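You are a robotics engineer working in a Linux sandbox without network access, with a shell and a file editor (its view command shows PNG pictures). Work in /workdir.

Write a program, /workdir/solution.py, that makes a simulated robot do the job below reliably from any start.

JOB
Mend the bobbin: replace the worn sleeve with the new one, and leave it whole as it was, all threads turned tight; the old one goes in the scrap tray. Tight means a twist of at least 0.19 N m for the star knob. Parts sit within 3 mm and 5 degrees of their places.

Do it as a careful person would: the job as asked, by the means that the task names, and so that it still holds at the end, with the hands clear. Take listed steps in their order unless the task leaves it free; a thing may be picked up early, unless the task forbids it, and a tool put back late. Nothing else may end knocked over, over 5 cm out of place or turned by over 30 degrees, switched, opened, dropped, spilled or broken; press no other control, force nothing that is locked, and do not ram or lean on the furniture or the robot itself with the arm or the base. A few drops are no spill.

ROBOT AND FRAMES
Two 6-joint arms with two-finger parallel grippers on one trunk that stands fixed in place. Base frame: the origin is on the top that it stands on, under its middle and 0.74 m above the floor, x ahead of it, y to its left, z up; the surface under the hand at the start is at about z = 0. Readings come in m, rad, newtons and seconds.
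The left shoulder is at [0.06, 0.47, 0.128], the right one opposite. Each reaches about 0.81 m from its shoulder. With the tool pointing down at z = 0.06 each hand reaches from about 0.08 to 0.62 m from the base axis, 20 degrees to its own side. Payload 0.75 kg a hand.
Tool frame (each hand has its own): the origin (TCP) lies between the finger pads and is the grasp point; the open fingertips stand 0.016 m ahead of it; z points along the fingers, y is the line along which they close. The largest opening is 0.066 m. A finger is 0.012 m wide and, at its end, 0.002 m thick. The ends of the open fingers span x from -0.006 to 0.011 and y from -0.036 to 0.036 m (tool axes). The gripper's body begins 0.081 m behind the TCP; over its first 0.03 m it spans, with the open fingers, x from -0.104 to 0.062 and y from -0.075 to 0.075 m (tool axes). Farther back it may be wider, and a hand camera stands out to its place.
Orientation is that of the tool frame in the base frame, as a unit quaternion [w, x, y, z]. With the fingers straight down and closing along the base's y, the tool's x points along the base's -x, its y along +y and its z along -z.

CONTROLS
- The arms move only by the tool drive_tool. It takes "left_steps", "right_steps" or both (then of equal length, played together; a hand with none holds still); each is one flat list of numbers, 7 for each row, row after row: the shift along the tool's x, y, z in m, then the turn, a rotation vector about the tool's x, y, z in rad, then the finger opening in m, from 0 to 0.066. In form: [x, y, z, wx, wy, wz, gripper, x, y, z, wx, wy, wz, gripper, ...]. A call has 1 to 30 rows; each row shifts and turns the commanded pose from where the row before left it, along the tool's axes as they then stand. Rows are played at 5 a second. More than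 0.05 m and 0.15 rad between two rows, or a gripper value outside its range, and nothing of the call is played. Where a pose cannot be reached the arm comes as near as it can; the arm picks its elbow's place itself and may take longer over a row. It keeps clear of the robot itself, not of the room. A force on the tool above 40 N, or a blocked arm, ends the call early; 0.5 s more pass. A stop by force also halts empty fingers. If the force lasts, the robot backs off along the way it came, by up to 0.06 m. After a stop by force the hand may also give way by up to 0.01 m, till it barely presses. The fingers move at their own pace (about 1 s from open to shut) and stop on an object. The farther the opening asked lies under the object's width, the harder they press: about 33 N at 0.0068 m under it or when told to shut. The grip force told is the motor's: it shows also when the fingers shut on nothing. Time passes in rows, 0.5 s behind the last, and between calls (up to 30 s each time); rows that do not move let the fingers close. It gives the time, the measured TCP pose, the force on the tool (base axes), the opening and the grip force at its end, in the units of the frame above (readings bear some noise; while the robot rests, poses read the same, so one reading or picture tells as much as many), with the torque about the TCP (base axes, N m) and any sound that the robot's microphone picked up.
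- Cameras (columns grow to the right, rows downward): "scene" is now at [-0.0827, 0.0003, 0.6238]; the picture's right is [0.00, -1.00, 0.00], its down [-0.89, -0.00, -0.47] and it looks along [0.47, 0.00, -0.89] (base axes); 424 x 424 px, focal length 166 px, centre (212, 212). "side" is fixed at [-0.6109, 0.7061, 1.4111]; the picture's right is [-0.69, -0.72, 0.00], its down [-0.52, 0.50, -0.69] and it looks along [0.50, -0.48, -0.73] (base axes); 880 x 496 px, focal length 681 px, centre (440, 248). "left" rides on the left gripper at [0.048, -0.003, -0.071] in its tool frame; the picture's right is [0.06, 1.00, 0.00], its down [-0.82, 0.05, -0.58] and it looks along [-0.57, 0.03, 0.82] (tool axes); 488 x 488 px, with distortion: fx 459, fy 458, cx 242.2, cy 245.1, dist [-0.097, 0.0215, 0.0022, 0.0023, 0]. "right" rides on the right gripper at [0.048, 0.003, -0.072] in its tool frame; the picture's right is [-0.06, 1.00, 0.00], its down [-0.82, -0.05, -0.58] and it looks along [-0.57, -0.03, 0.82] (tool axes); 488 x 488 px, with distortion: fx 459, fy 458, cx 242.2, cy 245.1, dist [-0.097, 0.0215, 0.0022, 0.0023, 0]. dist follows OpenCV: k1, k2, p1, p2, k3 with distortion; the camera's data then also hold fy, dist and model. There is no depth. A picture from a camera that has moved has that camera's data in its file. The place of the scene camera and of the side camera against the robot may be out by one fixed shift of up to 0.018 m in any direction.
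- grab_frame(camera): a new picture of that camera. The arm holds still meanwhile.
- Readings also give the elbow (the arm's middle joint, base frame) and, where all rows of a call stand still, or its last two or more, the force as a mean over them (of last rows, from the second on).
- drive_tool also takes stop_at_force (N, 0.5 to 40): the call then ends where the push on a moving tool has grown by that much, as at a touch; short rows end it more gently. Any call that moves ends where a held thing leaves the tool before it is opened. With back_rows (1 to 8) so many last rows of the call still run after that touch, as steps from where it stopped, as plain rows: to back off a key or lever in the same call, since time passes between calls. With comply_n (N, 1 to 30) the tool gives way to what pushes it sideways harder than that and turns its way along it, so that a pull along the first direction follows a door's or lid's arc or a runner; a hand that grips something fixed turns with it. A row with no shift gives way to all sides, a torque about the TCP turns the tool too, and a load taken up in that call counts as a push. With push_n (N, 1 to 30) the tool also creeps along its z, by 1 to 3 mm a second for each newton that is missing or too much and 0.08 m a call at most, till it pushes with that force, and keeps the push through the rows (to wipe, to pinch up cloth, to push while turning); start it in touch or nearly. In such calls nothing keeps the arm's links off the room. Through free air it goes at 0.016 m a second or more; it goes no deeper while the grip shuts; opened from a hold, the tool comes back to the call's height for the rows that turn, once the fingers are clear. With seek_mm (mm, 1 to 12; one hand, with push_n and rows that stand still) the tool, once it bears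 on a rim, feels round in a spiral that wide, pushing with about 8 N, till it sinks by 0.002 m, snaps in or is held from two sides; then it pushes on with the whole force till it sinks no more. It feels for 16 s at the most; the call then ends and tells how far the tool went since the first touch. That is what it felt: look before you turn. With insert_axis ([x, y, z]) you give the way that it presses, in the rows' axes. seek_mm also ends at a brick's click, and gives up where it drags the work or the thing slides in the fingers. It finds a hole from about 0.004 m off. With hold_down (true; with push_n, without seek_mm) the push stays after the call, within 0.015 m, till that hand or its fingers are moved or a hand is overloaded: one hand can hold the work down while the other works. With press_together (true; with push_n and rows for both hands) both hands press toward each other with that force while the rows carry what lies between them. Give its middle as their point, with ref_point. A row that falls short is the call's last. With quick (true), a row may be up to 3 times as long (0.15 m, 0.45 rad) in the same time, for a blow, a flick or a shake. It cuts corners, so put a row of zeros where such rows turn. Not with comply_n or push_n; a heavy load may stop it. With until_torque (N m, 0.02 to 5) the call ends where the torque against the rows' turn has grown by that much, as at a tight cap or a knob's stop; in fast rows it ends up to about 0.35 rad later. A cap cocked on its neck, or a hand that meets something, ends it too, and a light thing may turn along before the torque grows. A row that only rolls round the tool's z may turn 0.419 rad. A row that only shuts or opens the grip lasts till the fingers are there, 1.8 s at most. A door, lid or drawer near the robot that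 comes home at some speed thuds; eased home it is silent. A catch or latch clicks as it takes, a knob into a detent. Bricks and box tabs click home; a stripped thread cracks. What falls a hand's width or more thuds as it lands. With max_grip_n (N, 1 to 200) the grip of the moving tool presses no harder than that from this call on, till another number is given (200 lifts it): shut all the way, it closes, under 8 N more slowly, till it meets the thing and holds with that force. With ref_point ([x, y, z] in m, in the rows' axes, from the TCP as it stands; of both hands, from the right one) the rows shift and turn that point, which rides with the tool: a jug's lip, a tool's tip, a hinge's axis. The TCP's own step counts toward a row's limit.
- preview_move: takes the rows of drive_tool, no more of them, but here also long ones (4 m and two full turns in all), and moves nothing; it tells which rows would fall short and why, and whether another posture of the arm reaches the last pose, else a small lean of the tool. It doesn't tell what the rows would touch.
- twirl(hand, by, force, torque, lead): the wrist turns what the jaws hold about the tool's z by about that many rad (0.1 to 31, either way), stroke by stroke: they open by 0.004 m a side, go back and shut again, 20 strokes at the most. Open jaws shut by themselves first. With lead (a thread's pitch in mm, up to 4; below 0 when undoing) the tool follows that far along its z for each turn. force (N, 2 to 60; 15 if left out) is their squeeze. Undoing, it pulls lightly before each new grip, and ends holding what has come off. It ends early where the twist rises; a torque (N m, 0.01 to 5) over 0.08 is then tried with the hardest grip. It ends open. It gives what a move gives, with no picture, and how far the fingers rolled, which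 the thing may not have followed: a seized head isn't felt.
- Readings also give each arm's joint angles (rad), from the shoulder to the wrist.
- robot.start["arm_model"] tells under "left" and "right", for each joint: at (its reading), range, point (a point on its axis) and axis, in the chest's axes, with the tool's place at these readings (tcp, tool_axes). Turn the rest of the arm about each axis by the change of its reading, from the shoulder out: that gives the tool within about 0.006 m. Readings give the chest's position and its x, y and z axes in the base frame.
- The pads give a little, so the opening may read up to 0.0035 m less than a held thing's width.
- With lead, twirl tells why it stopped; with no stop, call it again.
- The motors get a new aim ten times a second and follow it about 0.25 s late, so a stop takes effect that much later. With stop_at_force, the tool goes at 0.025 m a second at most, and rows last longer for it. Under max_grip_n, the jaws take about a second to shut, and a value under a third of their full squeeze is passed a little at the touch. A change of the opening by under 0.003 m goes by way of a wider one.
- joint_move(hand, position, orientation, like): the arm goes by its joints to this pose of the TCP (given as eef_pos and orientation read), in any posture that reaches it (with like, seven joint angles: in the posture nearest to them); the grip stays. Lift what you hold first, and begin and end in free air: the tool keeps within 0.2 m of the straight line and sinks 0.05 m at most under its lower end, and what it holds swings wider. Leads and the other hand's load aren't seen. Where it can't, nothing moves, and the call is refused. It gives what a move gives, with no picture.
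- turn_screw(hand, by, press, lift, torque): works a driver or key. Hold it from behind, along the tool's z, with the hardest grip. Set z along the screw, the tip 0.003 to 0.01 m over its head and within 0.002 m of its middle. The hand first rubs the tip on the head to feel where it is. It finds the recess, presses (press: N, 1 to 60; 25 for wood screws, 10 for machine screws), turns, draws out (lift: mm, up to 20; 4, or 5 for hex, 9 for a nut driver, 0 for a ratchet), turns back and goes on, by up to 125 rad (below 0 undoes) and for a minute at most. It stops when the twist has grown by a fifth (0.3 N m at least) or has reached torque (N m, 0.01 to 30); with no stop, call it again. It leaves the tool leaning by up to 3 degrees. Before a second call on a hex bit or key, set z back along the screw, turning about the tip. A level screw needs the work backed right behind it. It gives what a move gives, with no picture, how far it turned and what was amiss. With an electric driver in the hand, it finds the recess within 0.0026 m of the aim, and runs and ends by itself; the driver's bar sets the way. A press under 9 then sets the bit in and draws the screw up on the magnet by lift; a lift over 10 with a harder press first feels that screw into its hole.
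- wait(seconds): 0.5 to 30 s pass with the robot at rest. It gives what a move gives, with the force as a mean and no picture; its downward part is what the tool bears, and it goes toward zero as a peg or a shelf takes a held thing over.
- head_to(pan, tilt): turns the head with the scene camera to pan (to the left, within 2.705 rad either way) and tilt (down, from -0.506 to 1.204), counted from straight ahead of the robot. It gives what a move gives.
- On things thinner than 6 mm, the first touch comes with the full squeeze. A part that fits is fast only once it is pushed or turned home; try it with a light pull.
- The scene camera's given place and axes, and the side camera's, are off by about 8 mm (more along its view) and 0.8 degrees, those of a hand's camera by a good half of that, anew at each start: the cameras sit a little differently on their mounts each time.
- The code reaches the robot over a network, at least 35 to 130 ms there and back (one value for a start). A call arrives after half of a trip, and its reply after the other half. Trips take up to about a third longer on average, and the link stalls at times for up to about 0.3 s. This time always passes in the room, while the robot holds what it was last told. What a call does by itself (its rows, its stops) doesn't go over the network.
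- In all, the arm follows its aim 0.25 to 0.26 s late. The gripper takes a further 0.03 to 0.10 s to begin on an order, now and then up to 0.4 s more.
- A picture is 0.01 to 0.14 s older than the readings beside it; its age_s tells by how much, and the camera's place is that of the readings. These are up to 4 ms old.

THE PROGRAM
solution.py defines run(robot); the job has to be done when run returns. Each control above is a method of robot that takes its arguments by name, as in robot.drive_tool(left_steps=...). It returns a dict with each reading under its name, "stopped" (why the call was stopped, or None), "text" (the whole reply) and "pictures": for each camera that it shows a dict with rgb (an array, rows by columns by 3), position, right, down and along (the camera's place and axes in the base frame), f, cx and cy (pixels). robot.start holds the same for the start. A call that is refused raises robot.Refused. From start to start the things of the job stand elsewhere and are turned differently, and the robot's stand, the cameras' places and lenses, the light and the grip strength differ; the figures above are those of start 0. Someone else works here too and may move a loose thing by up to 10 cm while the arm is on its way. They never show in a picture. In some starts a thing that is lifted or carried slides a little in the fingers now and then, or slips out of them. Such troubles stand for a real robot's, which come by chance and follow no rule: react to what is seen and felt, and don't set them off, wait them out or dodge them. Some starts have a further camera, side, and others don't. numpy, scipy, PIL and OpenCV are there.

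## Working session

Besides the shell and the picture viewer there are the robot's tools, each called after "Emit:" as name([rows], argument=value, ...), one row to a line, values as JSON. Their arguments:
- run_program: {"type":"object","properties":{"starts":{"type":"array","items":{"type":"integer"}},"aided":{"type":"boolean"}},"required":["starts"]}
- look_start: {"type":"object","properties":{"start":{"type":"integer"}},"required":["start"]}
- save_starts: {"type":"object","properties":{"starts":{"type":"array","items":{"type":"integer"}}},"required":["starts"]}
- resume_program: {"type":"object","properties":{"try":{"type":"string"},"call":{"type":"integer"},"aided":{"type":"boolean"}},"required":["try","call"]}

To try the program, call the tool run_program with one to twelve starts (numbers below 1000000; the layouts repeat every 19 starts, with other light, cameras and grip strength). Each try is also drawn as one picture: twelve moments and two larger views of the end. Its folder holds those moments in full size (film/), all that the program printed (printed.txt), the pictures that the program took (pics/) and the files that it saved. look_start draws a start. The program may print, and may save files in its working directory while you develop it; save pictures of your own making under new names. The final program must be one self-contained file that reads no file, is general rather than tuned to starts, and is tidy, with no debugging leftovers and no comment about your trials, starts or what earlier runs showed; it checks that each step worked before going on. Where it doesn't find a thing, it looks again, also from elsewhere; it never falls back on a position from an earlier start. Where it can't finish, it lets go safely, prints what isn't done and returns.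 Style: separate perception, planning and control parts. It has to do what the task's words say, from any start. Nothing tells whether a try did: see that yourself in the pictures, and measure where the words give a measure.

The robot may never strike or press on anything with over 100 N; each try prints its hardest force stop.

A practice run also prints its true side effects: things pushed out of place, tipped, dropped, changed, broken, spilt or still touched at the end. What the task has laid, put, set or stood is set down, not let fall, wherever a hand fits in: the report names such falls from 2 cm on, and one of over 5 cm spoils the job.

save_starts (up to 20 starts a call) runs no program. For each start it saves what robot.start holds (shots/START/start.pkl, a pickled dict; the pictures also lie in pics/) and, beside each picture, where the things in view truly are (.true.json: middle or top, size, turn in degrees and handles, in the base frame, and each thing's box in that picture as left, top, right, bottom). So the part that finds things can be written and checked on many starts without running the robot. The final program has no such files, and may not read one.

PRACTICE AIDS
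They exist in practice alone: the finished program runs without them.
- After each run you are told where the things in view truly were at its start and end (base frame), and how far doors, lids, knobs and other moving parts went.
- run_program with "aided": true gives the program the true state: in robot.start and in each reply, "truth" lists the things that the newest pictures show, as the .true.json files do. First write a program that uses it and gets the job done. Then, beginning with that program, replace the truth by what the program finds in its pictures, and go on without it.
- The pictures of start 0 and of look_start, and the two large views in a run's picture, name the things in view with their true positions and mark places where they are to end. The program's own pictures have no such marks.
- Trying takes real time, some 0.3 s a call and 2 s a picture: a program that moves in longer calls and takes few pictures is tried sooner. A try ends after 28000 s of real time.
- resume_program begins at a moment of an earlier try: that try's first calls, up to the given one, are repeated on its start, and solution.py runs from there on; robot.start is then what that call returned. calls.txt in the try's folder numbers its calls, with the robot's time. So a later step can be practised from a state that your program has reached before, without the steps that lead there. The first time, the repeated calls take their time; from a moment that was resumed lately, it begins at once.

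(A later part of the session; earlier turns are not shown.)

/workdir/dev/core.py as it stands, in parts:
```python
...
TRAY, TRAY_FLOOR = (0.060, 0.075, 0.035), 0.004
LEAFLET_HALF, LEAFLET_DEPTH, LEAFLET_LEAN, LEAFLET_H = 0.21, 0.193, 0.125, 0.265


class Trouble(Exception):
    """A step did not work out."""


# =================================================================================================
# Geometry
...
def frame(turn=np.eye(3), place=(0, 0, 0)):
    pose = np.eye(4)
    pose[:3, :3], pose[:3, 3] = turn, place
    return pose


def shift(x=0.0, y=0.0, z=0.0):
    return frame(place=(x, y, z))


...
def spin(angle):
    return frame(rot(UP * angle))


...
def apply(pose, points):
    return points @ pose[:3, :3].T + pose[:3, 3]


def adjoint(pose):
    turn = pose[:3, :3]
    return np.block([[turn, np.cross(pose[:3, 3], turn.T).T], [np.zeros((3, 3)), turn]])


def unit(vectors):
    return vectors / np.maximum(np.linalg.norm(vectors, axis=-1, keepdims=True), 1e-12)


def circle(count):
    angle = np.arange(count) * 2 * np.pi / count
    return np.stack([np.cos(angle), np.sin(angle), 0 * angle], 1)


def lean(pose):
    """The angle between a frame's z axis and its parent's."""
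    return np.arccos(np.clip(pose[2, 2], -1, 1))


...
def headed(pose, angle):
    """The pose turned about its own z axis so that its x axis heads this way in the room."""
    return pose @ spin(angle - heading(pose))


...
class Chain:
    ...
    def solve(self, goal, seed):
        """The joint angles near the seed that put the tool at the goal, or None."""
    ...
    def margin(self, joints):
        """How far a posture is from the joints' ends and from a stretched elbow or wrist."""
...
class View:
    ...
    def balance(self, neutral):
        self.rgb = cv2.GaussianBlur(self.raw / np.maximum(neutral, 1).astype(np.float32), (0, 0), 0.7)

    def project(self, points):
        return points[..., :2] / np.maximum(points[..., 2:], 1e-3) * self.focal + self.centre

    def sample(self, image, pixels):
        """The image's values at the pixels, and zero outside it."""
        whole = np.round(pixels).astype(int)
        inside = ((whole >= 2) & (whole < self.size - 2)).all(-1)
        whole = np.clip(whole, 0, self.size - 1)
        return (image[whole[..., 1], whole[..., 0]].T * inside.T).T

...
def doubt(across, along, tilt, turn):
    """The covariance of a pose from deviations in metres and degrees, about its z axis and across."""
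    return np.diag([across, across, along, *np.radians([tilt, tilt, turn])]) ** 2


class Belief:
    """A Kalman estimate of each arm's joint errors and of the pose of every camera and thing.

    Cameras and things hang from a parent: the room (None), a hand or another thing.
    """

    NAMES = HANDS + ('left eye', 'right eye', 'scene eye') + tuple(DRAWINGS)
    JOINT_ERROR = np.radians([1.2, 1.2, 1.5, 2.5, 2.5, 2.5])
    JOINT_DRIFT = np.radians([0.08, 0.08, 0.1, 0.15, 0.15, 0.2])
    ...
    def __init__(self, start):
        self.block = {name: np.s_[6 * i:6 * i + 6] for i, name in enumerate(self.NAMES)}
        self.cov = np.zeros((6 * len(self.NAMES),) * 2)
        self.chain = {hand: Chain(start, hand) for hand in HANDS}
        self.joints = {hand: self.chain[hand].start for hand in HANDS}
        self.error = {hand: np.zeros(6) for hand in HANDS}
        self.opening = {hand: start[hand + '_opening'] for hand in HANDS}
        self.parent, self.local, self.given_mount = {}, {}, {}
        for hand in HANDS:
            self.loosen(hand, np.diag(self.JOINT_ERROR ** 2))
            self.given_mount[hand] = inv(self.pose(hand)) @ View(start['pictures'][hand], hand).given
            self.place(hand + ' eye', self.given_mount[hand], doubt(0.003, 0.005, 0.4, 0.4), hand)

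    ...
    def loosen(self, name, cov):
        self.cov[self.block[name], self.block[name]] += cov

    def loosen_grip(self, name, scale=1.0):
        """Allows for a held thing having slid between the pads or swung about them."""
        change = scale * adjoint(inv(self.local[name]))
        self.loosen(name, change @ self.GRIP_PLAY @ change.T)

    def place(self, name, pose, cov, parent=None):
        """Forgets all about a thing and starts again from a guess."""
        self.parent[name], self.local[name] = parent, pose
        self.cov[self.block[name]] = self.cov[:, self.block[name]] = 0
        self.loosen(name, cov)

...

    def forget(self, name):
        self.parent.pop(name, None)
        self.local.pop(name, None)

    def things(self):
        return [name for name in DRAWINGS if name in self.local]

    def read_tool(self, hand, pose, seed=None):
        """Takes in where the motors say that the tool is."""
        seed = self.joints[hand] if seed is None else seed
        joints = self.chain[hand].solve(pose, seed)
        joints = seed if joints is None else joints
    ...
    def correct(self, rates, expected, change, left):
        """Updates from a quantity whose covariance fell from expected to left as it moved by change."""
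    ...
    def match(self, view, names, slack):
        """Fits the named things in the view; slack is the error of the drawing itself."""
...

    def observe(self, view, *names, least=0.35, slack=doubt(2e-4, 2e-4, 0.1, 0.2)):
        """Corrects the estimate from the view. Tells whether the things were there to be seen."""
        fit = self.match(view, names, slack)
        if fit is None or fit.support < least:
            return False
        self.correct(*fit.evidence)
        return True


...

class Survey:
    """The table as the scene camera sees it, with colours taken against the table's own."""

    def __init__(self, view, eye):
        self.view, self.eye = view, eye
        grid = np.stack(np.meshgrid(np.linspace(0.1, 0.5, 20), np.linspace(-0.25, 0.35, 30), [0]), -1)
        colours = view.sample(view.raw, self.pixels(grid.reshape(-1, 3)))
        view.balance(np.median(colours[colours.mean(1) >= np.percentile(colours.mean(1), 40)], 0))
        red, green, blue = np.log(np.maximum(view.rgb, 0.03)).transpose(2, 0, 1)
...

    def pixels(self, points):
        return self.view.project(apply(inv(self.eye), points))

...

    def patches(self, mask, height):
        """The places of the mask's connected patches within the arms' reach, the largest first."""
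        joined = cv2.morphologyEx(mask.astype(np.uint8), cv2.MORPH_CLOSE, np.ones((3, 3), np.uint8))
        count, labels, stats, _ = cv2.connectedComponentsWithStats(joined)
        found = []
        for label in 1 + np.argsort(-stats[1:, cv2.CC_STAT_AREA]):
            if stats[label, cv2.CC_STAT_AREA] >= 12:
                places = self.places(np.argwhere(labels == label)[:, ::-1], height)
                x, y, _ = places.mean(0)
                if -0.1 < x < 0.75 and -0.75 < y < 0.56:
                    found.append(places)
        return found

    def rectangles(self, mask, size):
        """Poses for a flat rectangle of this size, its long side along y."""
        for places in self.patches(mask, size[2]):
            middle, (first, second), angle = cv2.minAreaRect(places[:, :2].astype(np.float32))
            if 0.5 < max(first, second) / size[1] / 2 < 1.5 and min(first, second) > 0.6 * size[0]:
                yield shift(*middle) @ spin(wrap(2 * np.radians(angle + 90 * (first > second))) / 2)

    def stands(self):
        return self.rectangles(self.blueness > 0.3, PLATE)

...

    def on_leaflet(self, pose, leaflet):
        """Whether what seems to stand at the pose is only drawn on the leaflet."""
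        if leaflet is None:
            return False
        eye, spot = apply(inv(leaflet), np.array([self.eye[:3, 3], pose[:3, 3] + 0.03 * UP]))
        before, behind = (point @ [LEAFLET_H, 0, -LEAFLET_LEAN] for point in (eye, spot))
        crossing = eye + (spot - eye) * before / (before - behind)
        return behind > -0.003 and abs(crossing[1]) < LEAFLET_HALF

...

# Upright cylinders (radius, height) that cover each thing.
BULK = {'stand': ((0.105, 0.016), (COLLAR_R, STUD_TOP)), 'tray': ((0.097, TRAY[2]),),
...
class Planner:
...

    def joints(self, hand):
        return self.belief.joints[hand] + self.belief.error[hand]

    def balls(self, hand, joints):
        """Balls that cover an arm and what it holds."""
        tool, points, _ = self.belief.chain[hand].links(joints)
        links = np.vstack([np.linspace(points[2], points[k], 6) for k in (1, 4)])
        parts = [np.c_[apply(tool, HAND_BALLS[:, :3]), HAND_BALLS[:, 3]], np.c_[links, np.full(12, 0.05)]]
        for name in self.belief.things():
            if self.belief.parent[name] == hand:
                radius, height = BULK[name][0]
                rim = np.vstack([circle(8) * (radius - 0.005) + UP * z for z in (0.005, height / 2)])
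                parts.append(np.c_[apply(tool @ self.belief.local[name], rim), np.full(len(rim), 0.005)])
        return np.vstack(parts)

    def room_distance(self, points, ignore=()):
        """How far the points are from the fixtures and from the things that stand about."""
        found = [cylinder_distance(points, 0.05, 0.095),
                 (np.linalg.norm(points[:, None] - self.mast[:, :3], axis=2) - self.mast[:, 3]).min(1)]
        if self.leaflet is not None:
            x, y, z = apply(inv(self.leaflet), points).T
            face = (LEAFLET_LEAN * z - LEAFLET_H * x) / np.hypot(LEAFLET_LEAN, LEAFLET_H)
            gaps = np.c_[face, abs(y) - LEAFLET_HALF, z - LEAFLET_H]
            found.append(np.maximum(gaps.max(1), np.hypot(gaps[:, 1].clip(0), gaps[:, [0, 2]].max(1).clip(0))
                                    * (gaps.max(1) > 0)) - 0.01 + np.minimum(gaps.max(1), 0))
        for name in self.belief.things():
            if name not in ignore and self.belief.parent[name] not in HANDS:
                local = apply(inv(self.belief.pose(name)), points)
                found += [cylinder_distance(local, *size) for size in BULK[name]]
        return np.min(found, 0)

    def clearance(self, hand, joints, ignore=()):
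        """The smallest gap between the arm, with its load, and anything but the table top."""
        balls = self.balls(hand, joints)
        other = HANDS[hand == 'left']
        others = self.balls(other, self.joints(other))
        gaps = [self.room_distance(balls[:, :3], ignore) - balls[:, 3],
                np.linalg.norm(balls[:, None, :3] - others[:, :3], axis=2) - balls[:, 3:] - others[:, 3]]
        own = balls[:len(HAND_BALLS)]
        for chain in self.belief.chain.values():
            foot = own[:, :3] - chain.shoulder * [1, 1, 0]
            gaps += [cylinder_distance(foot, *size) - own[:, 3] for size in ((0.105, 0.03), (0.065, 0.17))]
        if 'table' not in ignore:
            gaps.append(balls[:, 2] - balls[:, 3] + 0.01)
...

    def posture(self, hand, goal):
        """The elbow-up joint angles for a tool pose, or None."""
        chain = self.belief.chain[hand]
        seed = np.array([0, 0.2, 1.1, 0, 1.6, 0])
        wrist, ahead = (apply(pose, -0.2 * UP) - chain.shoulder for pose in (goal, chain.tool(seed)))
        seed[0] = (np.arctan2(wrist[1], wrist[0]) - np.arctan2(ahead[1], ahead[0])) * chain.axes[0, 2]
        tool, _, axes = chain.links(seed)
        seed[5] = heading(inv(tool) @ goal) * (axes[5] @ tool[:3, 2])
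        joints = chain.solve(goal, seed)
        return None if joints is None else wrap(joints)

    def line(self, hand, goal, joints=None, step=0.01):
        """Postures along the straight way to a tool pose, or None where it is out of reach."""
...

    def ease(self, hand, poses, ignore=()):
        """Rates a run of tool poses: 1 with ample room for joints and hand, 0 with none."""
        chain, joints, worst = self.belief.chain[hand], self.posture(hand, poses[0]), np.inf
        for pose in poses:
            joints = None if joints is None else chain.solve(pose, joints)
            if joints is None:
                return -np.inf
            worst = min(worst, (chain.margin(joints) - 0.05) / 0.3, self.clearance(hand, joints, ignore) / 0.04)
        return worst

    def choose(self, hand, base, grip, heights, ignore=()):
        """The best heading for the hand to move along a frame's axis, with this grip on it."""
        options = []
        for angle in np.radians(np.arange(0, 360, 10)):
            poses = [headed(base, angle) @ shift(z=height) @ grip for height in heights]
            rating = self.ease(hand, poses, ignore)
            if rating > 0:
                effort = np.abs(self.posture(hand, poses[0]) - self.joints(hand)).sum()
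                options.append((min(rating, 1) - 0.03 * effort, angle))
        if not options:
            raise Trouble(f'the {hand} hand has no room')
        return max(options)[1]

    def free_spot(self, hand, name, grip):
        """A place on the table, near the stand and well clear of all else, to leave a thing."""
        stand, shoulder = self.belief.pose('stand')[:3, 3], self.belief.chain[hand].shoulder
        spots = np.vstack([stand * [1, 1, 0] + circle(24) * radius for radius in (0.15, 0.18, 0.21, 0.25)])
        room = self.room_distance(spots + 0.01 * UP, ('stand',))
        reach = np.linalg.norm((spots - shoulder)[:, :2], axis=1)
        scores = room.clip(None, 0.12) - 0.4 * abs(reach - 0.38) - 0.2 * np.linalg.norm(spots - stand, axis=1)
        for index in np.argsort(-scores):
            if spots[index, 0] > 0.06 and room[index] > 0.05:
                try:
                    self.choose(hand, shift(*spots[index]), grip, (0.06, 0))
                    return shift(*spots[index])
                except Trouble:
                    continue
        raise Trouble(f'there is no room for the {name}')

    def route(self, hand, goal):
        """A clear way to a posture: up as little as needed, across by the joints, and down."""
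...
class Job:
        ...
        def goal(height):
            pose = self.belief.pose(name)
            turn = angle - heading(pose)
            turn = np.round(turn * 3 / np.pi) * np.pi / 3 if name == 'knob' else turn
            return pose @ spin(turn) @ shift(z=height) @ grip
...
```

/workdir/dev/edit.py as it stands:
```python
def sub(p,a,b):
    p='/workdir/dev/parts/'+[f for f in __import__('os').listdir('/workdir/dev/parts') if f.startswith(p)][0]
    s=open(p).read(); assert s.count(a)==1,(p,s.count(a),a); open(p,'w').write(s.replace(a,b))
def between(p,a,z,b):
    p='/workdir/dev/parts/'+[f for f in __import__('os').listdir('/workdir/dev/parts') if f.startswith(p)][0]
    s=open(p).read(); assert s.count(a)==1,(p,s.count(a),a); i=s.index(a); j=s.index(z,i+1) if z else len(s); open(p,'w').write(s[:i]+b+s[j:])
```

```bash
cd /workdir; cat > dev/ex.py <<'E'
import sys; sys.path.insert(0,'/workdir/dev')
from edit import *
# ---- base
sub('p0',"LEAFLET_HALF, LEAFLET_DEPTH","CLEATS = (0.073, 0.088, 0.015)\nLEAFLET_HALF, LEAFLET_DEPTH")
sub('p0','''

class Trouble(Exception):
    """A step did not work out."""
''','''
TITLE = {'stand': 'bobbin stand', 'tray': 'scrap tray', 'knob': 'star knob', 'worn': 'worn sleeve',
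         'new': 'new sleeve'}
MIDDLE = {'stand': 0.0, 'tray': 0.0, 'knob': KNOB_H / 2, 'worn': SLEEVE_H / 2, 'new': SLEEVE_H / 2}


class Trouble(Exception):
    """A step did not work out."""
''')
# ---- belief
between('p2','    def loosen_grip','    def place(','''    def grip_play(self, name):
        """The doubt about a held thing, which may slide between the pads or swing about them."""
        change = adjoint(inv(self.local[name]))
        return change @ self.GRIP_PLAY @ change.T

''')
sub('p2','''class Belief:''','''def level_doubt(name, pose, *deviations):
    """A doubt about a thing's middle in the room's axes, as a covariance in the thing's own frame."""
    change = adjoint(inv(pose) @ shift(*apply(pose, UP * MIDDLE[name])))
    return change @ doubt(*deviations) @ change.T


class Belief:''')
between('p2','    def forget(self','    def things(','''    def forget(self, name):
        """Gives a thing up as lost, and all that hangs from it."""
        for child in self.children(name):
            self.forget(child)
        self.last_seen[name] = self.pose(name)[:3, 3]
        del self.parent[name], self.local[name]

    def children(self, parent):
        return [name for name in self.things() if self.parent[name] == parent]

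''')
sub('p2',"self.parent, self.local, self.given_mount = {}, {}, {}","self.parent, self.local, self.given_mount, self.last_seen = {}, {}, {}, {}")
between('p2','    def observe(self',None,'''    def observe(self, view, *names, jump=None, least=0.35, slack=doubt(2e-4, 2e-4, 0.1, 0.2)):
        """Corrects the estimate from the view. Tells whether the things were there to be seen.

        jump is the covariance of a sudden move that the first of them may have made.
        """
        fit, before = self.match(view, names, slack), self.cov.copy()
        if jump is not None:
            self.loosen(names[0], jump)
            moved = self.match(view, names, slack)
            if moved and moved.support >= least and (not fit or moved.merit > 1.06 * fit.merit + 2):
                fit = moved
            else:
                self.cov = before
        if fit is None or fit.support < least:
            return False
        self.correct(*fit.evidence)
        return True


''')
# ---- survey
between('p3','class Survey:','    def pixels(','''def resting_poses(name):
    """The ways in which a loose thing may rest, with its middle over the origin."""
    poses = [np.eye(4)]
    if name in ('worn', 'new'):
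        lying = shift(-SLEEVE_H / 2, 0, SLEEVE_R) @ frame(rot([0, np.pi / 2, 0]))
        poses += [spin(angle) @ lying for angle in np.radians(np.arange(0, 180, 20))]
    return poses


class Survey:
    """The table as one camera sees it, with colours taken against the table's own.

    known holds balls (x, y, z, radius) round what is already accounted for.
    """

    def __init__(self, view, eye, known=np.zeros((0, 4))):
        self.view, self.eye = view, eye
        covered = view.hidden.copy()
        for ball in np.c_[apply(inv(eye), known[:, :3]), known[:, 3]]:
            if ball[2] > ball[3] + 0.02:
                radius = view.focal[0] * ball[3] * np.linalg.norm(ball[:3]) / ball[2] ** 2
                cv2.circle(covered, np.round(view.project(ball[:3])).astype(int).tolist(), int(radius) + 1, 1, -1)
        self.open = covered == 0
        grid = np.stack(np.meshgrid(np.arange(0, 0.5, 0.01), np.arange(-0.45, 0.45, 0.01), [0]), -1)
        pixels = self.pixels(grid.reshape(-1, 3))
        colours = view.sample(view.raw, pixels[view.sample(self.open, pixels)])
        if len(colours) > 50:
            view.balance(np.median(colours[colours.mean(1) >= np.percentile(colours.mean(1), 40)], 0))
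        red, green, blue = np.log(np.maximum(view.rgb, 0.03)).transpose(2, 0, 1)
        self.light, self.blueness, self.redness = (red + green + blue) / 3, blue - red, red - green

''')
between('p3','    def patches(','    def rectangles(','''    def patches(self, mask, height):
        """The places of the mask's connected patches within the arms' reach, the largest first."""
        joined = cv2.morphologyEx(mask.astype(np.uint8), cv2.MORPH_CLOSE, np.ones((3, 3), np.uint8))
        count, labels, stats, _ = cv2.connectedComponentsWithStats(joined)
        smallest = 1.6e-4 * (self.view.focal[0] / (self.eye[2, 3] - height)) ** 2
        found = []
        for label in 1 + np.argsort(-stats[1:, cv2.CC_STAT_AREA]):
            if stats[label, cv2.CC_STAT_AREA] >= smallest:
                places = self.places(np.argwhere(labels == label)[:, ::-1], height)
                x, y, _ = places.mean(0)
                if -0.1 < x < 0.75 and -0.75 < y < 0.56:
                    found.append(places)
        return found

''')
between('p3','    def stands(','    def on_leaflet','''    def guesses(self, name):
        """Rough poses, on the table, of the patches that have the thing's colour."""
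        if name == 'stand':
            return list(self.rectangles(self.blueness > 0.3, PLATE))
        if name == 'tray':
            return list(self.rectangles((self.blueness < -0.35) & (self.redness < 0.2), (*TRAY[:2], 0.025)))
        red = (self.redness > 0.35) & (self.blueness < -0.25)
        mask, height = {'new': (red, 0.04), 'worn': ((self.blueness < -0.15) & self.open & ~red, 0.04),
                        'knob': ((self.light < -0.75) & (self.redness < 0.2) & self.open, 0.022)}[name]
        return [shift(*places.mean(0)[:2]) for places in self.patches(mask, height)
                if np.ptp(places, axis=0).max() < 0.16]

''')
# ---- planner
between('p4','# Upright cylinders (radius','    def joints(self','''# Rounded boxes (half x, half y, corner radius, height) that cover each thing. The tray is hollow.
BULK = {'stand': ((*CLEATS[:2], 0, CLEATS[2]), (0, 0, COLLAR_R, STUD_TOP)), 'tray': ((*TRAY[:2], 0, TRAY[2]),),
        'worn': ((0, 0, SLEEVE_R, SLEEVE_H),), 'new': ((0, 0, SLEEVE_R, SLEEVE_H),),
        'knob': ((0, 0, FLANGE_R, KNOB_H),)}

# How high on a thing the hand grips, and its tilts from the thing's axis, the best first.
# The first tilt for a sleeve lets the hand's camera look straight down the bore.
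GRIPS = {'knob': (0.027, (0, 15, -15, 30, 45, 60)), 'worn': (SLEEVE_H - 0.018, (31, 42, 18, 52, 5))}
GRIPS['new'] = GRIPS['worn']


def grip_pose(height, tilt=0.0):
    """The tool in a thing's frame. A tilt brings the hand's camera over the thing's axis."""
    return shift(z=height) @ FINGERS_DOWN @ frame(rot([0, np.radians(tilt), 0]))


def box_distance(points, half_x, half_y, radius, height, hollow=False):
    sides = abs(points[:, :2]) - [half_x, half_y]
    across = np.linalg.norm(sides.clip(0), axis=1) + sides.max(1).clip(None, 0) - radius
    gaps = np.c_[abs(across + 0.003) - 0.003 if hollow else across, abs(points[:, 2] - height / 2) - height / 2]
    return np.linalg.norm(gaps.clip(0), axis=1) + gaps.max(1).clip(None, 0)


class Planner:
    """Works in true joint angles, that is, with the believed errors added to the readings."""

    def __init__(self, belief):
        self.belief = belief
        self.leaflet = None
        self.mast = np.c_[np.linspace((0, 0, 0.06), belief.pose('scene eye')[:3, 3] * [1.6, 1, 0.75], 14),
                          np.full(14, 0.03)]

''')
between('p4','    def balls(self','    def posture(','''    def balls(self, hand, joints):
        """Balls that cover an arm and what it holds."""
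        tool, points, _ = self.belief.chain[hand].links(joints)
        links = np.vstack([np.linspace(points[2], points[k], 6) for k in (1, 4)])
        parts = [np.c_[apply(tool, HAND_BALLS[:, :3]), HAND_BALLS[:, 3]], np.c_[links, np.full(12, 0.05)]]
        for name in self.belief.children(hand):
            _, _, radius, height = BULK[name][0]
            rim = np.vstack([circle(8) * (radius - 0.005) + UP * z for z in (0.005, height / 2)])
            parts.append(np.c_[apply(tool @ self.belief.local[name], rim), np.full(len(rim), 0.005)])
        return np.vstack(parts)

    def known_balls(self, hands):
        """Balls round the robot, with these of its arms, and round the things whose places are known."""
        parts = [self.mast, [(0, 0, 0.03, 0.065)]] + [self.balls(hand, self.joints(hand)) for hand in hands]
        parts += [[(*chain.shoulder[:2], z, radius)] for chain in self.belief.chain.values()
                  for z, radius in ((0, 0.115), (0.1, 0.08))]
        for name in self.belief.things():
            for half_x, half_y, radius, height in BULK[name]:
                spans = [np.linspace(low, high, int((high - low) / 0.012) + 1)
                         for low, high in ((-half_x, half_x), (-half_y, half_y), (0, height))]
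                points = apply(self.belief.pose(name), np.stack(np.meshgrid(*spans), -1).reshape(-1, 3))
                parts.append(np.c_[points, np.full(len(points), radius + 0.01)])
        return np.vstack(parts)

    def room_distance(self, points, ignore=()):
        """How far the points are from the fixtures and from the things that stand about."""
        found = [box_distance(points, 0, 0, 0.05, 0.095),
                 (np.linalg.norm(points[:, None] - self.mast[:, :3], axis=2) - self.mast[:, 3]).min(1)]
        if self.leaflet is not None:
            x, y, z = apply(inv(self.leaflet), points).T
            face = (LEAFLET_LEAN * z - LEAFLET_H * x) / np.hypot(LEAFLET_LEAN, LEAFLET_H)
            gaps = np.c_[np.maximum(face, z - LEAFLET_H), abs(y) - LEAFLET_HALF]
            found.append(np.linalg.norm(gaps.clip(0), axis=1) + gaps.max(1).clip(None, 0) - 0.01)
        for name in self.belief.things():
            if name not in ignore and self.belief.parent[name] not in HANDS:
                local = apply(inv(self.belief.pose(name)), points)
                found += [box_distance(local, *size, hollow=name == 'tray') for size in BULK[name]]
        return np.min(found, 0)

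    def clearance(self, hand, joints, ignore=()):
        """The smallest gap between the arm, with its load, and anything not to be ignored."""
        balls = self.balls(hand, joints)
        gaps = [self.room_distance(balls[:, :3], ignore) - balls[:, 3]]
        own = balls[:len(HAND_BALLS)]
        for chain in self.belief.chain.values():
            foot = own[:, :3] - chain.shoulder * [1, 1, 0]
            gaps += [box_distance(foot, 0, 0, *size) - own[:, 3] for size in ((0.105, 0.03), (0.065, 0.17))]
        if 'other arm' not in ignore:
            other = HANDS[hand == 'left']
            others = self.balls(other, self.joints(other))
            gaps.append(np.linalg.norm(balls[:, None, :3] - others[:, :3], axis=2) - balls[:, 3:] - others[:, 3])
        if 'table' not in ignore:
            gaps.append(balls[:, 2] - balls[:, 3])
        return min(gap.min() for gap in gaps)

''')
between('p4','    def ease(self',None,'''    def ease(self, hand, poses, ignore=()):
        """Rates a run of tool poses: 1 with ample room for joints and hand, 0 with none."""
        chain, joints, worst = self.belief.chain[hand], self.posture(hand, poses[0]), 1.0
        for pose in poses:
            joints = None if joints is None else chain.solve(pose, joints)
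            if joints is None:
                return -np.inf
            over_table = apply(pose, HAND_BALLS[:, :3])[:, 2] - HAND_BALLS[:, 3]
            worst = min(worst, (chain.margin(joints) - 0.05) / 0.3, over_table.min() / 0.008)
            if worst > 0:
                worst = min(worst, self.clearance(hand, joints, (*ignore, 'table', 'other arm')) / 0.04)
            if worst <= 0:
                break
        return worst

    def best(self, hand, runs, ignore=()):
        """The rating and the index of the best of some runs of tool poses. A short way counts a little."""
        options = [(-np.inf, 0, None)]
        for index, poses in enumerate(runs):
            rating = self.ease(hand, poses, ignore)
            if rating > 0:
                effort = np.abs(self.posture(hand, poses[0]) - self.joints(hand)).sum()
                options.append((rating - 0.03 * effort, rating, index))
        return max(options)[1:]

    def turn_to_suit(self, hand, base, grip, heights, ignore=()):
        """The rating and the frame, turned as best suits a hand that moves along its axis with this grip."""
        frames = [headed(base, angle) for angle in np.radians(np.arange(0, 360, 10))]
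        rating, index = self.best(hand, [[pose @ shift(z=z) @ grip for z in heights] for pose in frames], ignore)
        return rating, None if index is None else frames[index]

    def approach(self, name, grip, height):
        """The tool pose at a height over a grip: along an upright thing's axis, else straight above."""
        pose = self.belief.pose(name)
        return pose @ shift(z=height) @ grip if lean(pose) < 0.7 else shift(z=height) @ pose @ grip

    def choose_grip(self, hand, name, goal, heights, ignore=()):
        """The rating and the grip with which a hand can best take a thing and bring it to a goal."""
        pose, (height, tilts) = self.belief.pose(name), GRIPS[name]
        if lean(pose) > 0.7:
            angles = [np.arctan2(pose[2, 1], pose[2, 0])]
        else:
            angles = np.radians(np.arange(30, 360, 60) if name == 'knob' else np.arange(0, 360, 10))
        on_bobbin = self.belief.parent[name] == 'stand'
        best = 0, None
        for rank, tilt in enumerate(tilts):
            grips = [spin(angle) @ grip_pose(height, tilt) for angle in angles]
            runs = [[self.approach(name, grip, z) for z in (0.13 if on_bobbin else 0.07, 0)] for grip in grips]
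            rating, index = self.best(hand, runs, (name, 'stand') if on_bobbin else (name,))
            if rating > 0:
                rating = min(rating, self.turn_to_suit(hand, goal, grips[index], heights, (name, *ignore))[0])
            if rating * 0.7 ** rank > best[0]:
                best = rating * 0.7 ** rank, grips[index]
            if best[0] > 0.7 ** (rank + 1):
                break
        return best

    def free_spots(self, hands, name):
        """Places on the table, near the stand and well clear of all else, that these hands reach."""
        stand = self.belief.pose('stand')[:3, 3] * [1, 1, 0]
        spots = np.vstack([stand + circle(24) * radius for radius in (0.15, 0.18, 0.21, 0.25)])
        room = self.room_distance(spots + 0.01 * UP, ('stand', name))
        reach = [np.linalg.norm((spots - self.belief.chain[hand].shoulder)[:, :2], axis=1) for hand in hands]
        scores = (room.clip(None, 0.12) - 0.4 * np.max(abs(np.array(reach) - 0.38), 0)
                  - 0.2 * np.linalg.norm(spots - stand, axis=1))
        return [shift(*spots[index]) for index in np.argsort(-scores)
                if spots[index, 0] > 0.06 and room[index] > 0.05][:12]

    def vantage(self, hand, place):
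        """A tool pose from which the hand's camera looks down on a place, or None."""
        inwards = unit((self.belief.chain[hand].shoulder + [0.3, 0, 0] - place) * [1, 1, 0])
        for offset in (0, 0.05, 0.1):
            base = shift(*place * [1, 1, 0] + inwards * offset)
            rating, turned = self.turn_to_suit(hand, base, grip_pose(0, 31), (0.19,))
            if rating > 0.5:
                return turned @ grip_pose(0.19, 31)
        return None

    def route(self, hand, goal):
        """A clear way to a posture: up as little as needed, across by the joints, and down."""
        chain = self.belief.chain[hand]
        ends = [(joints, chain.tool(joints), self.clearance(hand, joints)) for joints in (self.joints(hand), goal)]

        def shortfall(joints):
            place = chain.tool(joints)[:3, 3]
            need = min(gap - 0.003 + 0.25 * np.linalg.norm(place - pose[:3, 3]) for _, pose, gap in ends)
            return min(need, 0.03) - self.clearance(hand, joints)

        best = np.inf, None
        for level in (0, 0.1, 0.14, 0.18, 0.22, 0.26, 0.3, 0.34):
            for inwards in (0, 0.06, 0.12):
                legs = []
                for joints, pose, _ in ends:
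                    rise = max(0, level - pose[2, 3])
                    back = unit((chain.shoulder - pose[:3, 3]) * [1, 1, 0]) * inwards
                    first = self.line(hand, shift(z=min(rise, 0.05)) @ pose, joints, 0.02)
                    second = first and self.line(hand, shift(*back[:2], rise) @ pose, first[-1], 0.02)
                    legs.append(second and [joints] + first + second)
                if not all(legs):
                    continue
                count = int(np.abs(legs[0][-1] - legs[1][-1]).max() / 0.08) + 2
                path = legs[0][1:] + list(np.linspace(legs[0][-1], legs[1][-1], count)[1:-1]) + legs[1][::-1]
                best = min(best, (max(map(shortfall, path)), path), key=lambda option: option[0])
                if best[0] <= 0:
                    return best[1]
        if best[0] > 0.018:
            raise Trouble(f'the {hand} hand has no clear way')
        return best[1]


''')
E
python3 dev/ex.py; grep -n "measured" -r runs/*/log.txt runs/*/printed.txt | head -5 | cut -c1-500
```

```text
runs/005_start0/printed.txt:2:roll right t 126.5 cmd [ 0.216 -0.033  0.161] err mm [6.  3.  3.6] rot [  0.3   2.  -83.2] F [-0.3, 3.5, 1.1] T [-0.04, 0.05, -0.04] op 0.0377 22.6 stopped in row 12 (right hand): the arm was blocked (hand on the other arm); the commanded pose is now the measured one
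runs/005_start0/printed.txt:4:    >> stopped in row 12 (right hand): the arm was blocked (hand on the other arm); the commanded pose is now the measured one
```

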